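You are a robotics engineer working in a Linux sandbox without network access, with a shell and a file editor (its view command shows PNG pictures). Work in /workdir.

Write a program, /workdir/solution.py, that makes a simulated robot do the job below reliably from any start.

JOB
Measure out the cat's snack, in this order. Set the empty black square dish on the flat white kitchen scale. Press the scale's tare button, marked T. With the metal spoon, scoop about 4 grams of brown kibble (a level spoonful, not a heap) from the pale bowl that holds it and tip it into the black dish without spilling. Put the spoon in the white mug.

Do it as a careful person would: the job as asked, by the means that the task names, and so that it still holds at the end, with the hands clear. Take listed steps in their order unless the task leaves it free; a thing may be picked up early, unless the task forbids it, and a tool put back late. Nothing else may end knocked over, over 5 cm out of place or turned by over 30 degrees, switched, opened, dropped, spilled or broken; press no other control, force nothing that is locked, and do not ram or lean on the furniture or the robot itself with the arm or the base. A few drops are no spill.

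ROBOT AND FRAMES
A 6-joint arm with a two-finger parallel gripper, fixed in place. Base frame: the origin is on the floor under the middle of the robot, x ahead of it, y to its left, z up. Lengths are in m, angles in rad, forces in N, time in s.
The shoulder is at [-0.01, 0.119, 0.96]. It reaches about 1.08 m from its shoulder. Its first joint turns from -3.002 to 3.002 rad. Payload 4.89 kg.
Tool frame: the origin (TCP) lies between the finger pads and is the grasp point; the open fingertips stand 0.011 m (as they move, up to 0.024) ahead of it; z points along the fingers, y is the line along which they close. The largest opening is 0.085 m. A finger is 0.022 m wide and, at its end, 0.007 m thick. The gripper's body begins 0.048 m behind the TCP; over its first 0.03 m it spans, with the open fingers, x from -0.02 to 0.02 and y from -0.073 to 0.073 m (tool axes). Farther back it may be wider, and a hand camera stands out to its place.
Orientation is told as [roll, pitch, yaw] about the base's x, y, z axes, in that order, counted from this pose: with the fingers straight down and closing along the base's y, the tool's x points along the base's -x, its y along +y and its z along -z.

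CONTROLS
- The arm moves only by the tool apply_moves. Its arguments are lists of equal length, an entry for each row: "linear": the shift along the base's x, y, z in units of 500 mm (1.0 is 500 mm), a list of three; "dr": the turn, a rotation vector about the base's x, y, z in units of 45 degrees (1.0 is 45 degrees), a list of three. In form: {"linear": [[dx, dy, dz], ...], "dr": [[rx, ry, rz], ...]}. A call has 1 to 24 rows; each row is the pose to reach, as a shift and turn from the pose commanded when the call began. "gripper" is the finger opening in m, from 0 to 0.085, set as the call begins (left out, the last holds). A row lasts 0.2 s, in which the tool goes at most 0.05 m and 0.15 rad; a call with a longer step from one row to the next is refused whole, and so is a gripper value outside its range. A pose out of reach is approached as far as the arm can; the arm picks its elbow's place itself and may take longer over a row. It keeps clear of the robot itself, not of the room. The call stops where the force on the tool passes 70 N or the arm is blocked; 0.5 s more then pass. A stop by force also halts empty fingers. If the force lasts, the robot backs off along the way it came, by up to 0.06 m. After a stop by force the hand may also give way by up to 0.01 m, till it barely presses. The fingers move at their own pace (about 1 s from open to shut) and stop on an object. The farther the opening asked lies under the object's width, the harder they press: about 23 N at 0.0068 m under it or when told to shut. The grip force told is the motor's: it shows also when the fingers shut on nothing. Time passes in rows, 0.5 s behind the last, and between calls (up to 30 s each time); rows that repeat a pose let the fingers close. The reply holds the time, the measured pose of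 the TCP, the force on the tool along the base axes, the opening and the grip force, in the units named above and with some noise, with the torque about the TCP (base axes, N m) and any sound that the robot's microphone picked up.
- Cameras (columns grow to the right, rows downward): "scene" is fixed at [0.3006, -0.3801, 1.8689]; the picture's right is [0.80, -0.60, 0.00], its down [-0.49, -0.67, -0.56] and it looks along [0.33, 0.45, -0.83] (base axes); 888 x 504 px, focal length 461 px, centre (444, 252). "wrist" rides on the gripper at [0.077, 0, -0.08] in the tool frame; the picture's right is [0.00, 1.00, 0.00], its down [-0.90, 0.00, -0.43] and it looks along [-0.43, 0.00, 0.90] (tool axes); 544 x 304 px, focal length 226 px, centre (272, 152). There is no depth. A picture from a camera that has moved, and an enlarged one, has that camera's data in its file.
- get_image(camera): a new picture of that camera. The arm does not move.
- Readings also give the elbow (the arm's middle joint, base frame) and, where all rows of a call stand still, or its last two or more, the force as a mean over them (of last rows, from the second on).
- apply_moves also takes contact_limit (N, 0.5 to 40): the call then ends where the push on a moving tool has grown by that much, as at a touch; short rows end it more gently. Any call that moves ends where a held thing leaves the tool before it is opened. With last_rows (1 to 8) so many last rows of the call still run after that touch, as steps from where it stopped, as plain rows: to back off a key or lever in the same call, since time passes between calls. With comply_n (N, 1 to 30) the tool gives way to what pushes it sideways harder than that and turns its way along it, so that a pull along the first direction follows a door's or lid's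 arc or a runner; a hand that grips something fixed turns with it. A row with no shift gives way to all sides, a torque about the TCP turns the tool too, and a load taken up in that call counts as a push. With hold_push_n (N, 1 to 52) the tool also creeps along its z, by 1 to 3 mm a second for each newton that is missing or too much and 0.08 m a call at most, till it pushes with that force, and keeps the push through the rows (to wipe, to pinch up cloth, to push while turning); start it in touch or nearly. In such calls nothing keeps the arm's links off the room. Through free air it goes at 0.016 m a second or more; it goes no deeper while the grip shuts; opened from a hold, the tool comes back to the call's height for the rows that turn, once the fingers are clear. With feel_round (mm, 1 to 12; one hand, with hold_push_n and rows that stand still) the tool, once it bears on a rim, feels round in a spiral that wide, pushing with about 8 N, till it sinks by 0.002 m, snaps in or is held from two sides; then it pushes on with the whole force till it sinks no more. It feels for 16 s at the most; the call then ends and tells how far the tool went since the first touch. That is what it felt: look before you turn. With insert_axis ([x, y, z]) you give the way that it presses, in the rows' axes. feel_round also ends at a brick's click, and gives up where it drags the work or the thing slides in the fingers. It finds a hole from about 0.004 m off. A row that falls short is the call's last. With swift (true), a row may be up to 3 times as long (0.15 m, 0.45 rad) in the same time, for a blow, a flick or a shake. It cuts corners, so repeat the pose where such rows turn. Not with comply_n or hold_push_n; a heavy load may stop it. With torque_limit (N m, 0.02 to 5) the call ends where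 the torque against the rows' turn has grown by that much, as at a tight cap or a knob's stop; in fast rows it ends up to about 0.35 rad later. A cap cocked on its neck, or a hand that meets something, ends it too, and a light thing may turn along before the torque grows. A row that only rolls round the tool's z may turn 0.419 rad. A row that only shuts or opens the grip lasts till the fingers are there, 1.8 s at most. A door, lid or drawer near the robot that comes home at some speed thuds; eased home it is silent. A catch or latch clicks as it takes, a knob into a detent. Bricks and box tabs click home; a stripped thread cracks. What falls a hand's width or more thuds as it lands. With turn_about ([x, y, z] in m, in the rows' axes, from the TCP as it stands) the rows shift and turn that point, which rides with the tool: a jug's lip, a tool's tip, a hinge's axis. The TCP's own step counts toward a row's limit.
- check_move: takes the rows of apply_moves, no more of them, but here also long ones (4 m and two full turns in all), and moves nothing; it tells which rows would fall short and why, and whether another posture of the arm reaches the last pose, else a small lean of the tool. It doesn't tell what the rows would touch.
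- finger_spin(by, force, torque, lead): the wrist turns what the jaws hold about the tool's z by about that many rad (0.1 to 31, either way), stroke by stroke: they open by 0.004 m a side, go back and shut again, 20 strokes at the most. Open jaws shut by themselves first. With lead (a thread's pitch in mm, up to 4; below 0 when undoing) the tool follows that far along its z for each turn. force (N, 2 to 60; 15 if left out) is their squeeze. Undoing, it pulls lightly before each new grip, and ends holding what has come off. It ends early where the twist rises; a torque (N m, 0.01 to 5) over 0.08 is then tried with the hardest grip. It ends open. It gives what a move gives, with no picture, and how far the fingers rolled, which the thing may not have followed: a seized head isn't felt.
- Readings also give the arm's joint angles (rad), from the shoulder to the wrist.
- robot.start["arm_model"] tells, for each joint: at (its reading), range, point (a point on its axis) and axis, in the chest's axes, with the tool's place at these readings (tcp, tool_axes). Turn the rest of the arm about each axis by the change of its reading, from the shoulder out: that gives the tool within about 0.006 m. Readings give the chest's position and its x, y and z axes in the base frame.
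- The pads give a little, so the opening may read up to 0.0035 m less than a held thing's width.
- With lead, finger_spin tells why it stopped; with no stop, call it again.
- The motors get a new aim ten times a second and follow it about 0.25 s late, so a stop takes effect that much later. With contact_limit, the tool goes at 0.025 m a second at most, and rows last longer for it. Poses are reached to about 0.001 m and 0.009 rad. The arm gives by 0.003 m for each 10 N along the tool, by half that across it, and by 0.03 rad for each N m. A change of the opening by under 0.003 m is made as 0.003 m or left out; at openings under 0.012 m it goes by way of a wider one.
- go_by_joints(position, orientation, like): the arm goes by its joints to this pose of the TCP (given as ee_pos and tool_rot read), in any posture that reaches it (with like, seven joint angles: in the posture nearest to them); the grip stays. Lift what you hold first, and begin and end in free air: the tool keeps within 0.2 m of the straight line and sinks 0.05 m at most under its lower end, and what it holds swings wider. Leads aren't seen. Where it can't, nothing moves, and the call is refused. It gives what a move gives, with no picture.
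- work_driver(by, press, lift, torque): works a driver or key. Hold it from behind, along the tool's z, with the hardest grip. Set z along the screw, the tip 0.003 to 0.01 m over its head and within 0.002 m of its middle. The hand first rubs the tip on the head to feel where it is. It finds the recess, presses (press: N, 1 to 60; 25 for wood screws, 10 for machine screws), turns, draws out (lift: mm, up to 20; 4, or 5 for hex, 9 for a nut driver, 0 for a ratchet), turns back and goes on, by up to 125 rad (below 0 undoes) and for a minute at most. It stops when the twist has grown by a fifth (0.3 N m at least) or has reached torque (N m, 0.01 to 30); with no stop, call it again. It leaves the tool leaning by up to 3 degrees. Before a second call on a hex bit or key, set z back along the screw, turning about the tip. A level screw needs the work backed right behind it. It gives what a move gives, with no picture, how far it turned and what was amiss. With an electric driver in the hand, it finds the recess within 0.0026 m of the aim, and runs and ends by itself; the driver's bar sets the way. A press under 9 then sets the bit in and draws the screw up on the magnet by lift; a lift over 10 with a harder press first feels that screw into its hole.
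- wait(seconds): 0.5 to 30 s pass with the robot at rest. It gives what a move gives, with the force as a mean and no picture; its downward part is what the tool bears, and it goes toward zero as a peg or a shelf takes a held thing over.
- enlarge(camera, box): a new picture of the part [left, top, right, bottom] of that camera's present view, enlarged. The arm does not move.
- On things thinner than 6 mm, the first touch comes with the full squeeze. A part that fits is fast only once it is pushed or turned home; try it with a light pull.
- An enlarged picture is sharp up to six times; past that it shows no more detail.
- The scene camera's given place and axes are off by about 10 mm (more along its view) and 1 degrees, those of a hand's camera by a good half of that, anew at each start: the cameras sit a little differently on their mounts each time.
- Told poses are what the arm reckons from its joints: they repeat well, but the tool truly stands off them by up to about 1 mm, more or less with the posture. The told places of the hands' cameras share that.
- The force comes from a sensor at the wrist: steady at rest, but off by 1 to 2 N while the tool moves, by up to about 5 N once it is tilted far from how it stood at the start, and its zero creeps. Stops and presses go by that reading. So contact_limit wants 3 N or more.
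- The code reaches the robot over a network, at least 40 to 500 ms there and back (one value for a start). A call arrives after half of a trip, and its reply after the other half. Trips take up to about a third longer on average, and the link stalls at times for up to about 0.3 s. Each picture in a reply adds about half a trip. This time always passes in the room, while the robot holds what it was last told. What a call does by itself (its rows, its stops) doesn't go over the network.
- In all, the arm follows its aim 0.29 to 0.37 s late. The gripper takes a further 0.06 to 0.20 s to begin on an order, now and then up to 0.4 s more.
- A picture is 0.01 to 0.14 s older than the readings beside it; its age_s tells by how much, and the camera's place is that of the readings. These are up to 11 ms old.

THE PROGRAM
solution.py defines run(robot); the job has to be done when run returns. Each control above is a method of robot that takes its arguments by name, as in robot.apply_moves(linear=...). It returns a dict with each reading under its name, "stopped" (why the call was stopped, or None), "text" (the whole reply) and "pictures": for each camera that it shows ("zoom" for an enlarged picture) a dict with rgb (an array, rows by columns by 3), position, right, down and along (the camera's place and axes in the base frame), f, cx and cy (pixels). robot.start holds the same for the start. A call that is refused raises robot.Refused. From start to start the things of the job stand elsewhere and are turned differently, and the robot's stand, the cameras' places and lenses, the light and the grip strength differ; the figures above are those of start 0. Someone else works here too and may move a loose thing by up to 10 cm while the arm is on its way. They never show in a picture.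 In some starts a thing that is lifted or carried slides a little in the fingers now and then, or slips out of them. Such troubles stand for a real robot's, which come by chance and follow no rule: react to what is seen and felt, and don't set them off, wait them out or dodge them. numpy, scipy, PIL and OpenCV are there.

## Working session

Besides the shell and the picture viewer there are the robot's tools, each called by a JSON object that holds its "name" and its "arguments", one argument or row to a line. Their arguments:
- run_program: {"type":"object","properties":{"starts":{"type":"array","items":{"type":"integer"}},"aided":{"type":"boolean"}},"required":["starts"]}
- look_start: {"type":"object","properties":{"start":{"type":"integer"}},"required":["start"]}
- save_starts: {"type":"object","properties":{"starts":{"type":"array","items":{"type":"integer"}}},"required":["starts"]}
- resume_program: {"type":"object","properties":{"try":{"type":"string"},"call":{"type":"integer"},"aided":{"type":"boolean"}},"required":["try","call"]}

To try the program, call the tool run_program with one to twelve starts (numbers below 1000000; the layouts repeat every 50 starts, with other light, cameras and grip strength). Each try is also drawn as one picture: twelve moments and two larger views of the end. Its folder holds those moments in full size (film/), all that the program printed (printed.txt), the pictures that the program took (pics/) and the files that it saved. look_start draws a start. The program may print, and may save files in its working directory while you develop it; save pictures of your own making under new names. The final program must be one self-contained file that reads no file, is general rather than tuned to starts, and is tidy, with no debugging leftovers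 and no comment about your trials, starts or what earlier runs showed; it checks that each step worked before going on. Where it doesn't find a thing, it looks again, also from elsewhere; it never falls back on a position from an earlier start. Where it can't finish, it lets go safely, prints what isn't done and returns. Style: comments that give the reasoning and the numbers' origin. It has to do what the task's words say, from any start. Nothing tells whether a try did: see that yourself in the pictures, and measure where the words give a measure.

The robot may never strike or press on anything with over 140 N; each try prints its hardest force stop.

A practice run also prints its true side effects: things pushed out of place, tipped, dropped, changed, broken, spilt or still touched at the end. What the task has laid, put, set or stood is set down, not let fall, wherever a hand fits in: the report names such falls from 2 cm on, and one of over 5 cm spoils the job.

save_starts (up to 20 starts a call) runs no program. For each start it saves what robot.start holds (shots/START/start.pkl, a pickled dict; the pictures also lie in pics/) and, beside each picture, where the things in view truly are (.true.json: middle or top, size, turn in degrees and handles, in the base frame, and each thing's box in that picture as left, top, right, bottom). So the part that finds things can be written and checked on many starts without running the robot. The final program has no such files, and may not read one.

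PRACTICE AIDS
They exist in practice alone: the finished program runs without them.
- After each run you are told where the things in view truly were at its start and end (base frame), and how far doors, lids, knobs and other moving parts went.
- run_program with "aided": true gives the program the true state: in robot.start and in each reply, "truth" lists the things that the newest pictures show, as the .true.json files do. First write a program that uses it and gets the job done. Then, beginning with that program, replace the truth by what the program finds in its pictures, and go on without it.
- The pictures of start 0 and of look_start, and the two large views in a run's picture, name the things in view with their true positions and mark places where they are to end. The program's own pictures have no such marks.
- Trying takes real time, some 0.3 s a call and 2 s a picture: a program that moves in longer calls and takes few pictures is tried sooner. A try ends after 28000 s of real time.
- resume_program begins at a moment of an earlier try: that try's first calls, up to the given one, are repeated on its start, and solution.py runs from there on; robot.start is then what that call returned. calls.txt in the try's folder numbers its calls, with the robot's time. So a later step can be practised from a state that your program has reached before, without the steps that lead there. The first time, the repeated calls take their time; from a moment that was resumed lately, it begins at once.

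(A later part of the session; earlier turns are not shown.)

```bash
cd /workdir && ls && ls src dev runs && cat src/a_head.py src/b_view.py
```

```text
dev
pics
runs
shots
solution.py
src
start0
view
dev:
cal0.py
collect.py
font.py
geo.py
gmont.py
lib0.py
m4.npy
mont.py
summ.py
t1.py
tri.py
vis0.py

runs:
003_start0
004_start4
005_start4
006_start4
007_start4
008_start4
009_start4
010_start16
011_start12
012_start12

src:
a_head.py
b_view.py
c_scale.py
f_hand.py
"""Measure out the cat's snack: dish on the scale, tare, 4 g of kibble, spoon in the mug.

Everything is found with the hand camera, which is first calibrated on the scale's
display. Each thing is looked at again just before it is used, since it may have been
moved, and each step is checked by the grip's opening, a picture or the display.

Lengths are in m and angles in rad. The things' sizes were measured in rectified
pictures of them; heights count from the worktop.
"""
from collections import namedtuple

import cv2
import numpy as np
from scipy import ndimage
from scipy.optimize import least_squares
from scipy.spatial.transform import Rotation

UP = np.array([0.0, 0.0, 1.0])
DEG = np.pi / 180

# The hand, in the tool's frame (from the robot's description).
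CAMERA_AT = np.array([0.077, 0.0, -0.08])
CAMERA_AXES = np.array([[0.0, -0.903, -0.430], [1.0, 0.0, 0.0], [0.0, -0.430, 0.903]])
CAMERA_F, CAMERA_SIZE = 226.5, np.array([544, 304])
FINGER_REACH = 0.024            # shut fingertips, ahead of the TCP
FINGER_HALF_WIDTH = 0.011
WIDE_OPEN = 0.085

# A worktop's usual height. It only aims the first search; the true one is measured.
USUAL_WORKTOP = 0.90


class Trouble(Exception):
    """A step that cannot be finished."""


class Slipped(Exception):
    """The held thing has left the fingers."""


def level(heading):
    """The level unit vector at this heading from the base's x."""
    return np.array([np.cos(heading), np.sin(heading), 0.0])


def turned(heading):
    """The rotation by this heading about the vertical."""
    return Rotation.from_rotvec(heading * UP).as_matrix()


def tool_axes(heading, dip=0.0):
    """Tool axes with x (the camera's side) at this heading, dipping below the level.

    Without dip the fingers point straight down; heading pi is the pose that the
    robot's orientation readings count from.
    """
    x = np.cos(dip) * level(heading) - np.sin(dip) * UP
    z = -np.cos(dip) * UP - np.sin(dip) * level(heading)
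    return np.column_stack([x, np.cross(z, x), z])


def wrapped(angle, period=2 * np.pi):
    """The angle brought to within half a period of zero."""
    return (angle + period / 2) % period - period / 2


def flat_distance(a, b):
    return float(np.hypot(a[0] - b[0], a[1] - b[1]))


# ---------------------------------------------------------------------------------------
# Pictures

class View:
    """A picture with its camera's geometry.

    `mount` corrects the told camera pose: a shift and a rotation vector in the camera's
    own axes. `blockers` are point sets whose hulls hide the room (fingers, held spoon).
    """

    def __init__(self, picture, mount, blockers=()):
        told = np.column_stack([picture["right"], picture["down"], picture["along"]])
        self.picture = picture
        self.origin = np.asarray(picture["position"]) + told @ mount[:3]
        self.axes = told @ Rotation.from_rotvec(mount[3:]).as_matrix()
        self.f = picture["f"]
        self.centre = np.array([picture["cx"], picture["cy"]]) - 0.5
        self.rgb = np.asarray(picture["rgb"], np.float32)
        self.clear = np.ones(self.rgb.shape[:2], np.uint8)
        for points in blockers:
            hull = cv2.convexHull(np.round(self.pixels(points)).astype(np.int32))
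            cv2.fillConvexPoly(self.clear, hull, 0)

    def pixels(self, points):
        local = (np.asarray(points) - self.origin) @ self.axes
        return self.centre + self.f * local[..., :2] / np.maximum(local[..., 2:], 0.005)

    def on_plane(self, pixels, z):
        """Where the rays through these pixels meet the level plane at height z."""
        slopes = (np.asarray(pixels) - self.centre) / self.f
        rays = np.concatenate([slopes, np.ones_like(slopes[..., :1])], -1) @ self.axes.T
        return self.origin + rays * ((z - self.origin[2]) / rays[..., 2])[..., None]

    def colours(self, points):
        """The colours at a 2-D array of points, and which of the points are in sight."""
        uv = self.pixels(points).astype(np.float32)
        rgb = cv2.remap(self.rgb, uv, None, cv2.INTER_LINEAR, borderMode=cv2.BORDER_REPLICATE)
        return rgb, cv2.remap(self.clear, uv, None, cv2.INTER_NEAREST) > 0

    def pixel_size(self, point):
        return float(np.linalg.norm(point - self.origin)) / self.f


def level_grid(centre, half, step):
    """Points of a level square about the centre: rows run along x, columns along y."""
    n = int(round(half / step))
    offsets = np.arange(-n, n + 1) * step
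    return np.stack(np.broadcast_arrays(centre[0] + offsets[:, None],
                                        centre[1] + offsets[None, :], centre[2]), -1)


# Colour features are logarithms, so that exposure and colour cast only add a constant,
# which drops out of every comparison between a thing and what surrounds it. The added
# 10 grey levels keep the grain of dark parts small.

def brightness(rgb):
    return np.log(rgb.mean(-1) + 10)


def darkness(rgb):
    return -brightness(rgb)


def warmth(rgb):
    """Red over blue: about 0 for steel and china, 0.4 for the wood, over 1 for kibble."""
    return np.log(rgb[..., 0] + 10) - np.log(rgb[..., 2] + 10)


def greenness(rgb):
    """About 0.13 for the scale's display, and near 0 for wood and for white."""
    logs = np.log(rgb + 10)
    return logs[..., 1] - (logs[..., 0] + logs[..., 2]) / 2


# A found thing: the middle of its foot, its heading, and the share of its visible
# outline that the picture bears out.
Found = namedtuple("Found", "at heading score")


class Outline:
    """A thing's outline seen from above, to be fitted to the edges in a picture.

    `rings` are (inset, height) pairs: the outline, drawn in by so much, at that height.
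    `feature` is the colour feature that rises by at least `step` going outward.
    """

    def __init__(self, points, normals, rings, feature, step):
        flat = np.zeros((len(points), 1))
        self.normals = np.hstack([normals, flat])
        self.rings = np.array([np.hstack([points, flat]) - inset * self.normals
                               + np.outer(flat + height, UP) for inset, height in rings]
                              ) if np.isscalar(rings[0][1]) else np.array(
            [np.column_stack([points - inset * normals, height]) for inset, height in rings])
        self.feature, self.step = feature, step

    def silhouette(self, view, at, heading):
        """Points and normals of the outline, each on the ring that shows outermost."""
        normals = self.normals @ turned(heading).T
        rings = at + self.rings @ turned(heading).T
        rays = rings - view.origin
        outward = (rays * normals).sum(-1) / -rays[..., 2]
        return rings[outward.argmax(0), np.arange(len(normals))], normals

    def edges(self, view, at, heading, reach):
        """For each point of the silhouette: the offset of the sharpest rise within reach,
        whether that rise is high enough, and whether the point is in sight."""
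        points, normals = self.silhouette(view, at, heading)
        blur = max(view.pixel_size(at), reach / 8)
        offsets = np.arange(-reach - 3 * blur, reach + 3 * blur, blur / 4)
        rgb, seen = view.colours(points[:, None] + normals[:, None] * offsets[:, None])
        # Scaled so that a sharp step gives its own height.
        rise = 10 * ndimage.gaussian_filter1d(self.feature(rgb), 4, order=1, mode="nearest")
        rise[:, np.abs(offsets) > reach] = -np.inf
        return (points, normals, offsets[rise.argmax(1)], rise.max(1) > self.step,
                seen[:, np.abs(offsets) < min(reach, 0.003)].all(1))

    def fit(self, view, at, heading, reaches=(0.012, 0.008, 0.005, 0.003)):
        """Pull the outline onto the picture's edges, looking less far each round."""
        at = np.array(at, float)
        for reach in reaches:
            points, normals, offsets, sharp, seen = self.edges(view, at, heading, reach)
            use = sharp & seen
            if use.sum() < 0.3 * len(use):
                return Found(at, heading, 0.0)
            turn = np.cross(points - at, normals)[:, 2]
            design = np.column_stack([normals[:, :2], turn])[use]
            change = robust_solution(design, offsets[use], reach / 5)
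            at[:2] += change[:2]
            heading += change[2]
        _, _, offsets, sharp, seen = self.edges(view, at, heading, 0.004)
        near = np.abs(offsets) < 0.001 + view.pixel_size(at)
        return Found(at, heading, (sharp & seen & near).sum() / max(seen.sum(), 0.6 * len(seen)))


def robust_solution(design, values, scale, prior=1e-6):
    """Least squares in which values off by much more than `scale` hardly count."""
    solution = np.zeros(design.shape[1])
    for width in (8, 4, 2, 1, 1, 1):
        weights = 1 / (1 + ((design @ solution - values) / (width * scale)) ** 2) ** 2
        weighted = design.T * weights
        solution = np.linalg.solve(weighted @ design + prior * np.eye(len(solution)),
                                   weighted @ values)
    return solution


def rounded_box(half_x, half_y, radius, spacing):
    """Points and outward normals round a box with rounded corners (or round a circle)."""
    points, normals = [], []
    for quarter in range(4):
        out, along = level(quarter * np.pi / 2)[:2], level((quarter + 1) * np.pi / 2)[:2]
        depth, half = (half_x, half_y) if quarter % 2 == 0 else (half_y, half_x)
        count = int(2 * (half - radius) / spacing)
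        for share in (np.arange(count) + 0.5) / max(count, 1):
            points.append(out * depth + along * (half - radius) * (2 * share - 1))
            normals.append(out)
        count = int(radius * np.pi / 2 / spacing)
        for share in (np.arange(count) + 0.5) / max(count, 1):
            normal = level((quarter + share) * np.pi / 2)[:2]
            points.append(out * (depth - radius) + along * (half - radius) + normal * radius)
            normals.append(normal)
    return np.array(points), np.array(normals)
```

```bash
cd /workdir && cat src/c_scale.py src/f_hand.py dev/collect.py
```

```text
# ---------------------------------------------------------------------------------------
# The scale. Its frame: origin in the middle of the display, x toward the pan, y to the left.

SCALE_HEIGHT = 0.018
DISPLAY_HALF = np.array([0.012, 0.030])
BUTTON_AT, BUTTON_RADIUS, BUTTON_HEIGHT = np.array([0.0, -0.055, 0.0]), 0.008, 0.003
PAN_AT, PAN_HALF = np.array([0.104, 0.0, 0.0]), 0.07
DISPLAY = Outline(*rounded_box(*DISPLAY_HALF, 0.0, 0.002), [(0.0, 0.0)], brightness, 0.06)


def find_scale(view, centre, half):
    """The display near this point: a green box with the black button in line with it."""
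    step = 0.001
    grid = level_grid(centre, half, step)
    rgb, seen = view.colours(grid)
    green = cv2.GaussianBlur(greenness(rgb), (0, 0), 1.5)
    green -= ndimage.uniform_filter(green, 90)
    mask = cv2.morphologyEx(((green > 0.04) & seen).astype(np.uint8), cv2.MORPH_CLOSE,
                            np.ones((9, 9), np.uint8))
    best = None
    for contour in cv2.findContours(mask, cv2.RETR_EXTERNAL, cv2.CHAIN_APPROX_NONE)[0]:
        # Swapped, the contour's points are (row, column), which is (x, y).
        middle, sides, angle = cv2.minAreaRect(np.ascontiguousarray(contour[..., ::-1]))
        if not (0.016 < min(sides) * step < 0.034 and 0.046 < max(sides) * step < 0.075):
            continue
        at = grid[0, 0] + np.array([*middle, 0.0]) * step
        across = angle * DEG + (np.pi / 2 if sides[0] > sides[1] else 0.0)
        for heading in (across, across + np.pi):
            if button_shows(view, at, heading):
                found = DISPLAY.fit(view, at, wrapped(heading), (0.004, 0.003, 0.002))
                if best is None or found.score > best.score:
                    best = found
    return best if best is not None and best.score > 0.4 else None


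def button_shows(view, at, heading):
    """Whether a dark spot on a bright top lies where this scale's button would be."""
    rgb, seen = view.colours(level_grid(at + turned(heading) @ BUTTON_AT, 0.014, 0.001))
    grey = rgb.mean(-1)
    dark = grey < 0.5 * np.percentile(grey, 75)
    display = view.colours(level_grid(at, 0.012, 0.001))[0].mean(-1)
    return (seen.mean() > 0.6 and 0.06 < dark.mean() < 0.4 and dark[7:-7, 7:-7].mean() > 0.25
            and np.percentile(grey, 75) > np.percentile(display, 75))


def solve_mount(sightings):
    """The camera's true seat and the display's pose, from (view, found) pairs.

    The display's edges, carried back from every picture, must fall on one box. Turning
    the hand shows the camera's sideways error, tilting it the error along the tool.
    Returns the mount, the scale and the worst picture's median misfit.
    """
    marks = []
    for view, found in sightings:
        points, normals, offsets, sharp, seen = DISPLAY.edges(view, found.at, found.heading, 0.0018)
        use = sharp & seen
        marks.append((view.picture, view.pixels(points + normals * offsets[:, None])[use], use))

    def misfits(x):
        result = []
        for picture, pixels, use in marks:
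            local = (View(picture, x[:6]).on_plane(pixels, x[8]) - x[6:9]) @ turned(x[9])
            normals = DISPLAY.normals[use]
            result.append((local * normals).sum(1) - np.abs(normals[:, :2]) @ x[10:])
        return result

    first = sightings[0][1]
    # The weak pull of the mount toward zero only matters if too few views are left.
    x = least_squares(lambda x: np.concatenate(misfits(x) + [0.05 * x[:6]]),
                      np.r_[np.zeros(6), first.at, first.heading, DISPLAY_HALF],
                      x_scale=0.001, loss="soft_l1", f_scale=0.0004).x
    worst = max(np.median(np.abs(misfit)) for misfit in misfits(x))
    return x[:6], Found(x[6:9], x[9], first.score), worst


# ---------------------------------------------------------------------------------------
# The arm

class Hand:
    """Moves the tool along straight legs and takes pictures with its camera."""

    def __init__(self, robot):
        self.robot = robot
        self.mount = np.zeros(6)
        self.least_opening = None       # while something is held: less means it is gone
        self.held_points = None         # the held spoon's outline, in the tool's frame
        self._note(robot.start)
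        self.aim, self.aim_axes = self.at, self.axes

    def _note(self, reply):
        self.reply = reply
        self.at = np.array(reply["ee_pos"], float)
        self.axes = Rotation.from_euler("xyz", reply["tool_rot"]).as_matrix() @ tool_axes(np.pi)
        self.opening = reply["opening"]

    @property
    def heading(self):
        """The camera side's heading, counted so that the wrist's stop is never crossed."""
        side = np.cross(UP, self.aim_axes[:, 1])
        told = np.pi + self.reply["joint angles"][0] - self.reply["joint angles"][-1]
        return told + wrapped(np.arctan2(side[1], side[0]) - told)

    def move(self, legs, step=0.04, turn=0.13, hold=0, **options):
        """Go through (position, axes) legs, at most `step` and `turn` to a row.

        Returns whether the move ran to its end, that is, without a touch or a shortfall.
        """
        rows, at, axes = [], self.aim, self.aim_axes
        for goal, goal_axes in legs:
            rotation = Rotation.from_matrix(goal_axes @ axes.T).as_rotvec()
            count = int(max(np.linalg.norm(goal - at) / step, np.linalg.norm(rotation) / turn)) + 1
            for share in np.arange(1, count + 1) / count:
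                rows.append((at + (goal - at) * share,
                             Rotation.from_rotvec(rotation * share).as_matrix() @ axes))
            at, axes = goal, goal_axes
        rows += rows[-1:] * hold
        return all(self._run(rows[i:i + 24], options) for i in range(0, len(rows), 24))

    def _run(self, rows, options):
        self._note(self.robot.apply_moves(
            linear=[((at - self.aim) / 0.5).tolist() for at, _ in rows],
            dr=[(Rotation.from_matrix(axes @ self.aim_axes.T).as_rotvec() / (45 * DEG)).tolist()
                for _, axes in rows], **options))
        at, axes = rows[-1]
        lag = Rotation.from_matrix(self.axes @ axes.T).as_rotvec()
        done = (not self.reply["stopped"] and np.linalg.norm(self.at - at) < 0.006
                and np.linalg.norm(lag) < 0.04)
        # Rows count from the commanded pose, which is not told. After a whole move it is
        # the last row; leaning a quarter toward the reading bleeds off old errors without
        # doubling the arm's 1 mm scatter. After a stop it is where the tool stands.
        share = 0.25 if done else 1.0
        self.aim = at + share * (self.at - at)
        self.aim_axes = Rotation.from_rotvec(share * lag).as_matrix() @ axes
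        self.check_hold()
        return done

    def check_hold(self):
        if self.least_opening is not None and (self.opening < self.least_opening
                                               or "left the" in (self.reply["stopped"] or "")):
            self.least_opening = self.held_points = None
            raise Slipped

    def go(self, at, axes=None, **options):
        return self.move([(np.array(at, float), self.aim_axes if axes is None else axes)], **options)

    def travel(self, at, heading, dip=0.0, **options):
        """A free move that turns the wrist the way its joint allows, however far."""
        start, start_heading = self.aim, self.heading
        start_dip = np.arctan2(-self.aim_axes[2, 0], -self.aim_axes[2, 2])
        count = int(abs(heading - start_heading)) + 1
        legs = [(start + (np.array(at) - start) * share,
                 tool_axes(start_heading + (heading - start_heading) * share,
                           start_dip + (dip - start_dip) * share))
                for share in np.arange(1, count + 1) / count]
        if not self.move(legs, **options):
            raise Trouble("the arm was stopped on its way")

    def grip(self, opening):
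        """Set the fingers, and give them the second that they need."""
        if opening > 0:
            self.least_opening = self.held_points = None
        self.go(self.aim, hold=4, gripper=opening)

    def wait(self, seconds):
        self._note(self.robot.wait(seconds=seconds))
        self.check_hold()

    def blockers(self):
        """What hides the room from the camera: each finger with its links, and the spoon."""
        gap = self.opening / 2
        tip = FINGER_REACH + 0.003 - 0.013 * (self.opening / WIDE_OPEN) ** 2
        parts = []
        for side in (1, -1):
            pad = [(x, side * y, z) for x in (-0.014, 0.014) for y in (gap - 0.003, gap + 0.012)
                   for z in (tip, tip - 0.04)]
            links = [(x, side * y, z) for x in (-0.022, 0.022) for y, z in
                     ((gap - 0.003, tip - 0.035), (gap + 0.025, tip - 0.035),
                      (max(gap - 0.02, 0.0), -0.05), (0.078, -0.05))]
            parts += [pad, links]
        return [self.at + np.array(part) @ self.axes.T for part in parts + (self.held_points or [])]

    def look(self):
        return View(self.robot.get_image(camera="wrist")["pictures"]["wrist"], self.mount,
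                    self.blockers())

    def look_closely(self, points, blocked=True):
        """An enlarged picture that takes in these points, as far as the camera sees them."""
        told = self.axes @ CAMERA_AXES
        axes = told @ Rotation.from_rotvec(self.mount[3:]).as_matrix()
        local = (points - self.at - self.axes @ CAMERA_AT - told @ self.mount[:3]) @ axes
        pixels = CAMERA_SIZE / 2 + CAMERA_F * local[:, :2] / local[:, 2:]
        size = CAMERA_SIZE * np.clip((np.ptp(pixels, axis=0) / CAMERA_SIZE).max(), 0.17, 1.0)
        corner = np.clip((pixels.min(0) + pixels.max(0) - size) / 2, 0, CAMERA_SIZE - size)
        reply = self.robot.enlarge(camera="wrist", box=[int(v) for v in (*corner, *(corner + size))])
        return View(reply["pictures"]["zoom"], self.mount, self.blockers() if blocked else ())

    def aim_camera(self, target, pixel, distance, heading=np.pi, dip=0.0, **options):
        """Stand so that the target shows at this pixel, this far from the camera."""
        ray = np.append((np.array(pixel) - CAMERA_SIZE / 2) / CAMERA_F, 1.0)
        offset = CAMERA_AT + CAMERA_AXES @ ray * distance / np.linalg.norm(ray)
        self.travel(target - tool_axes(heading, dip) @ offset, heading, dip, **options)


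import pickle
def run(robot):
    hand=Hand(robot); log=[]
    T={x['name']:x for x in robot.start['truth']}
    def keep(tag,v):
        hand.wait(0.5) if tag in('dish','bowl','spoon','mug') else None
        log.append(dict(tag=tag,pic=v.picture,at=hand.at,axes=hand.axes,opening=hand.opening,truth=hand.reply['truth'])); return v
    scale=None
    for y in (0.35,0.05,-0.28):
        hand.travel([0.54,y,1.19],np.pi,5*DEG); v=keep('survey',hand.look())
        scale=scale or find_scale(v,np.array([0.62,y,USUAL_WORKTOP+SCALE_HEIGHT]),0.25)
    print(scale); S=[]
    for h,t,px,d in [(180,0,(272,90),.19),(180,0,(420,110),.27),(255,25,(330,130),.22),(255,-20,(272,60),.19),(180,20,(140,70),.24),(105,25,(220,60),.2),(105,-20,(272,140),.21)]:
        hand.aim_camera(scale.at,px,d,h*DEG,t*DEG); v=keep('cal',hand.look()); f=find_scale(v,scale.at,0.09)
        if f: S.append((v,f))
    hand.mount,scale,w=solve_mount(S); print(len(S),hand.mount.round(4),scale,w,T['kitchen scale tare button']['centre'])
    hand.travel([scale.at[0]+.03,scale.at[1],1.12],np.pi)
    for tag,n in [('dish','feeder dish'),('bowl','cat bowl'),('spoon','dessert spoon')]:
        c=np.array(T[n]['centre']); hand.aim_camera(c,(272,95),0.22); keep(tag,hand.look())
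    hand.travel([scale.at[0]+0.08,0.33,1.17],np.pi,25*DEG); keep('mug',hand.look())
    c=np.array(T['mug']['centre']); c[2]=1.006
    hand.aim_camera(c,(272,120),0.2,np.pi,15*DEG); keep('mug',hand.look())
    hand.aim_camera(c,(150,120),0.22,np.pi,15*DEG); keep('mug',hand.look())
    pickle.dump(dict(log=log,mount=hand.mount,scale=tuple(scale)),open('data.pkl','wb'))
```

{"name": "run_program", "arguments": {
  "starts": [1,2],
  "aided": true
}}

```text
start 1: the program ran to its end; ended at 49 s after 39 calls; force stops 0; side effects: none; picture: runs/013_start1/film.png
truly, at the start (base frame, m): feeder dish middle [0.524, -0.095, 0.932], turned 81.0 degrees; kitchen scale pan top [0.618, -0.31, 0.928], turned -90.0 degrees; kitchen scale tare button middle [0.514, -0.365, 0.929], slid to -0.0 (shut 0.0, open 0.002); dessert spoon middle [0.529, 0.37, 0.914], turned 33.0 degrees; cat bowl middle [0.593, 0.082, 0.932], turned -85.0 degrees; mug middle [0.766, 0.274, 0.96], turned -120.0 degrees; kettle lid middle [0.818, 0.118, 1.125], turned to -0.0 degrees (shut 0.0, open 82.0); frother lid middle [0.735, -0.15, 1.098], turned -110.0 degrees; kettle middle [0.802, 0.141, 1.024], turned 125.0 degrees; frothing jug middle [0.743, -0.128, 1.022], turned -110.0 degrees; milk frother start button middle [0.677, -0.129, 0.941], slid to -0.0 (shut 0.0, open 0.002); kettle base middle [0.82, 0.115, 0.921], turned 125.0 degrees; milk frother middle [0.735, -0.15, 0.939], turned -110.0 degrees
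truly, at the end (base frame, m): feeder dish middle [0.524, -0.095, 0.932], turned 81.0 degrees; kitchen scale pan top [0.618, -0.31, 0.928], turned -90.0 degrees; kitchen scale tare button middle [0.514, -0.365, 0.929], slid to -0.0 (shut 0.0, open 0.002); dessert spoon middle [0.529, 0.37, 0.914], turned 33.0 degrees; mug middle [0.766, 0.274, 0.96], turned -120.0 degrees; small tray middle [0.785, 0.31, 0.916], turned -85.0 degrees; kitchen roll middle [0.975, 0.385, 1.025], turned -90.0 degrees; kettle switch middle [0.868, 0.216, 0.948], turned to 0.0 degrees (shut 0.0, open 14.0); kettle lid middle [0.818, 0.118, 1.125], turned to -0.0 degrees (shut 0.0, open 82.0); kettle middle [0.802, 0.141, 1.024], turned 125.0 degrees; dish brush middle [0.81, 0.61, 0.928], turned -20.0 degrees; kettle base middle [0.82, 0.115, 0.921], turned 125.0 degrees
truly, parts that move: kitchen scale tare button slides from 0 (shut) to 2 (open) mm: -0 at the start, -0 to -0 on the way, -0 at the end; kettle lid turns from 0 (shut) to 82 (open) degrees: -0 at the start, -0 to -0 on the way, -0 at the end; milk frother start button slides from 0 (shut) to 2 (open) mm: -0 at the start, -0 to -0 on the way, -0 at the end; kettle switch turns from 0 (shut) to 14 (open) degrees: 0 at the start, 0 to 0 on the way, 0 at the end; microwave door turns from 0 (shut) to 100 (open) degrees: 0 at the start, 0 to 0 on the way, 0 at the end; microwave power dial turns from 0 (shut) to 180 (open) degrees: 180 at the start, 180 to 180 on the way, 180 at the end; microwave timer dial turns from 0 (shut) to 300 (open) degrees: 0 at the start, 0 to 0 on the way, 0 at the end; microwave turntable turns from 0 (shut) to 90 (open) degrees: 0 at the start, 0 to 0 on the way, 0 at the end
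Found(at=array([ 0.51153609, -0.31046255,  0.918     ]), heading=np.float64(-0.004708034527675898), score=np.float64(0.8809523809523809))
6 [-0.0031  0.0055 -0.0054 -0.0022  0.0072  0.0033] Found(at=array([ 0.51398541, -0.31053325,  0.92791045]), heading=np.float64(0.0032773749025456953), score=np.float64(0.8809523809523809)) 0.0001509942234485962 [0.514, -0.365, 0.929]

start 2: the program ran to its end; ended at 58 s after 39 calls; force stops 0; side effects: none; picture: runs/013_start2/film.png
truly, at the start (base frame, m): feeder dish middle [0.596, -0.134, 0.932], turned 93.0 degrees; kitchen scale pan top [0.668, -0.31, 0.928], turned -90.0 degrees; kitchen scale tare button middle [0.564, -0.365, 0.929], slid to -0.0 (shut 0.0, open 0.002); dessert spoon middle [0.659, 0.316, 0.914], turned -143.0 degrees; cat bowl middle [0.62, 0.02, 0.932], turned 2.0 degrees; mug middle [0.816, 0.274, 0.96], turned -120.0 degrees; kitchen scale middle [0.65, -0.31, 0.919], turned -90.0 degrees; microwave door middle [0.798, -0.409, 1.046], turned to 0.0 degrees (shut 0.0, open 100.0); chocolate gift box middle [0.66, -0.54, 0.942], turned -94.0 degrees; frother lid middle [0.785, -0.15, 1.098], turned -110.0 degrees; match box middle [0.87, -0.29, 1.184], turned -10.0 degrees
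truly, at the end (base frame, m): feeder dish middle [0.596, -0.134, 0.932], turned 93.0 degrees; kitchen scale pan top [0.668, -0.31, 0.928], turned -90.0 degrees; kitchen scale tare button middle [0.564, -0.365, 0.929], slid to -0.0 (shut 0.0, open 0.002); dessert spoon middle [0.659, 0.316, 0.914], turned -143.0 degrees; cat bowl middle [0.62, 0.02, 0.932], turned 2.0 degrees; mug middle [0.816, 0.274, 0.96], turned -120.0 degrees; small tray middle [0.835, 0.31, 0.916], turned -85.0 degrees; kitchen roll middle [1.025, 0.385, 1.025], turned -90.0 degrees; kettle switch middle [0.918, 0.216, 0.948], turned to 0.0 degrees (shut 0.0, open 14.0); kettle lid middle [0.868, 0.118, 1.125], turned to -0.0 degrees (shut 0.0, open 82.0); kettle middle [0.852, 0.141, 1.024], turned 125.0 degrees; dish brush middle [0.86, 0.61, 0.928], turned -20.0 degrees; kettle base middle [0.87, 0.115, 0.921], turned 125.0 degrees; sponge middle [0.92, 0.77, 0.924]
truly, parts that move: kitchen scale tare button slides from 0 (shut) to 2 (open) mm: -0 at the start, -0 to -0 on the way, -0 at the end; microwave door turns from 0 (shut) to 100 (open) degrees: 0 at the start, 0 to 0 on the way, 0 at the end; kettle lid turns from 0 (shut) to 82 (open) degrees: -0 at the start, -0 to -0 on the way, -0 at the end; milk frother start button slides from 0 (shut) to 2 (open) mm: -0 at the start, -0 to -0 on the way, -0 at the end; washing machine soap drawer slides from 0 (shut) to 200 (open) mm: 0 at the start, 0 to 0 on the way, 0 at the end; microwave power dial turns from 0 (shut) to 180 (open) degrees: 180 at the start, 180 to 180 on the way, 180 at the end; microwave timer dial turns from 0 (shut) to 300 (open) degrees: 0 at the start, 0 to 0 on the way, 0 at the end; microwave turntable turns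 from 0 (shut) to 90 (open) degrees: 0 at the start, 0 to 0 on the way, 0 at the end
Found(at=array([ 0.56945493, -0.3179437 ,  0.918     ]), heading=np.float64(0.006470844601291105), score=np.float64(0.8928571428571429))
6 [ 0.006   0.0002 -0.0053  0.004   0.0029  0.0026] Found(at=array([ 0.56339833, -0.31040057,  0.9285102 ]), heading=np.float64(0.002238142000938432), score=np.float64(0.8928571428571429)) 0.0002221153882902057 [0.564, -0.365, 0.929]
```

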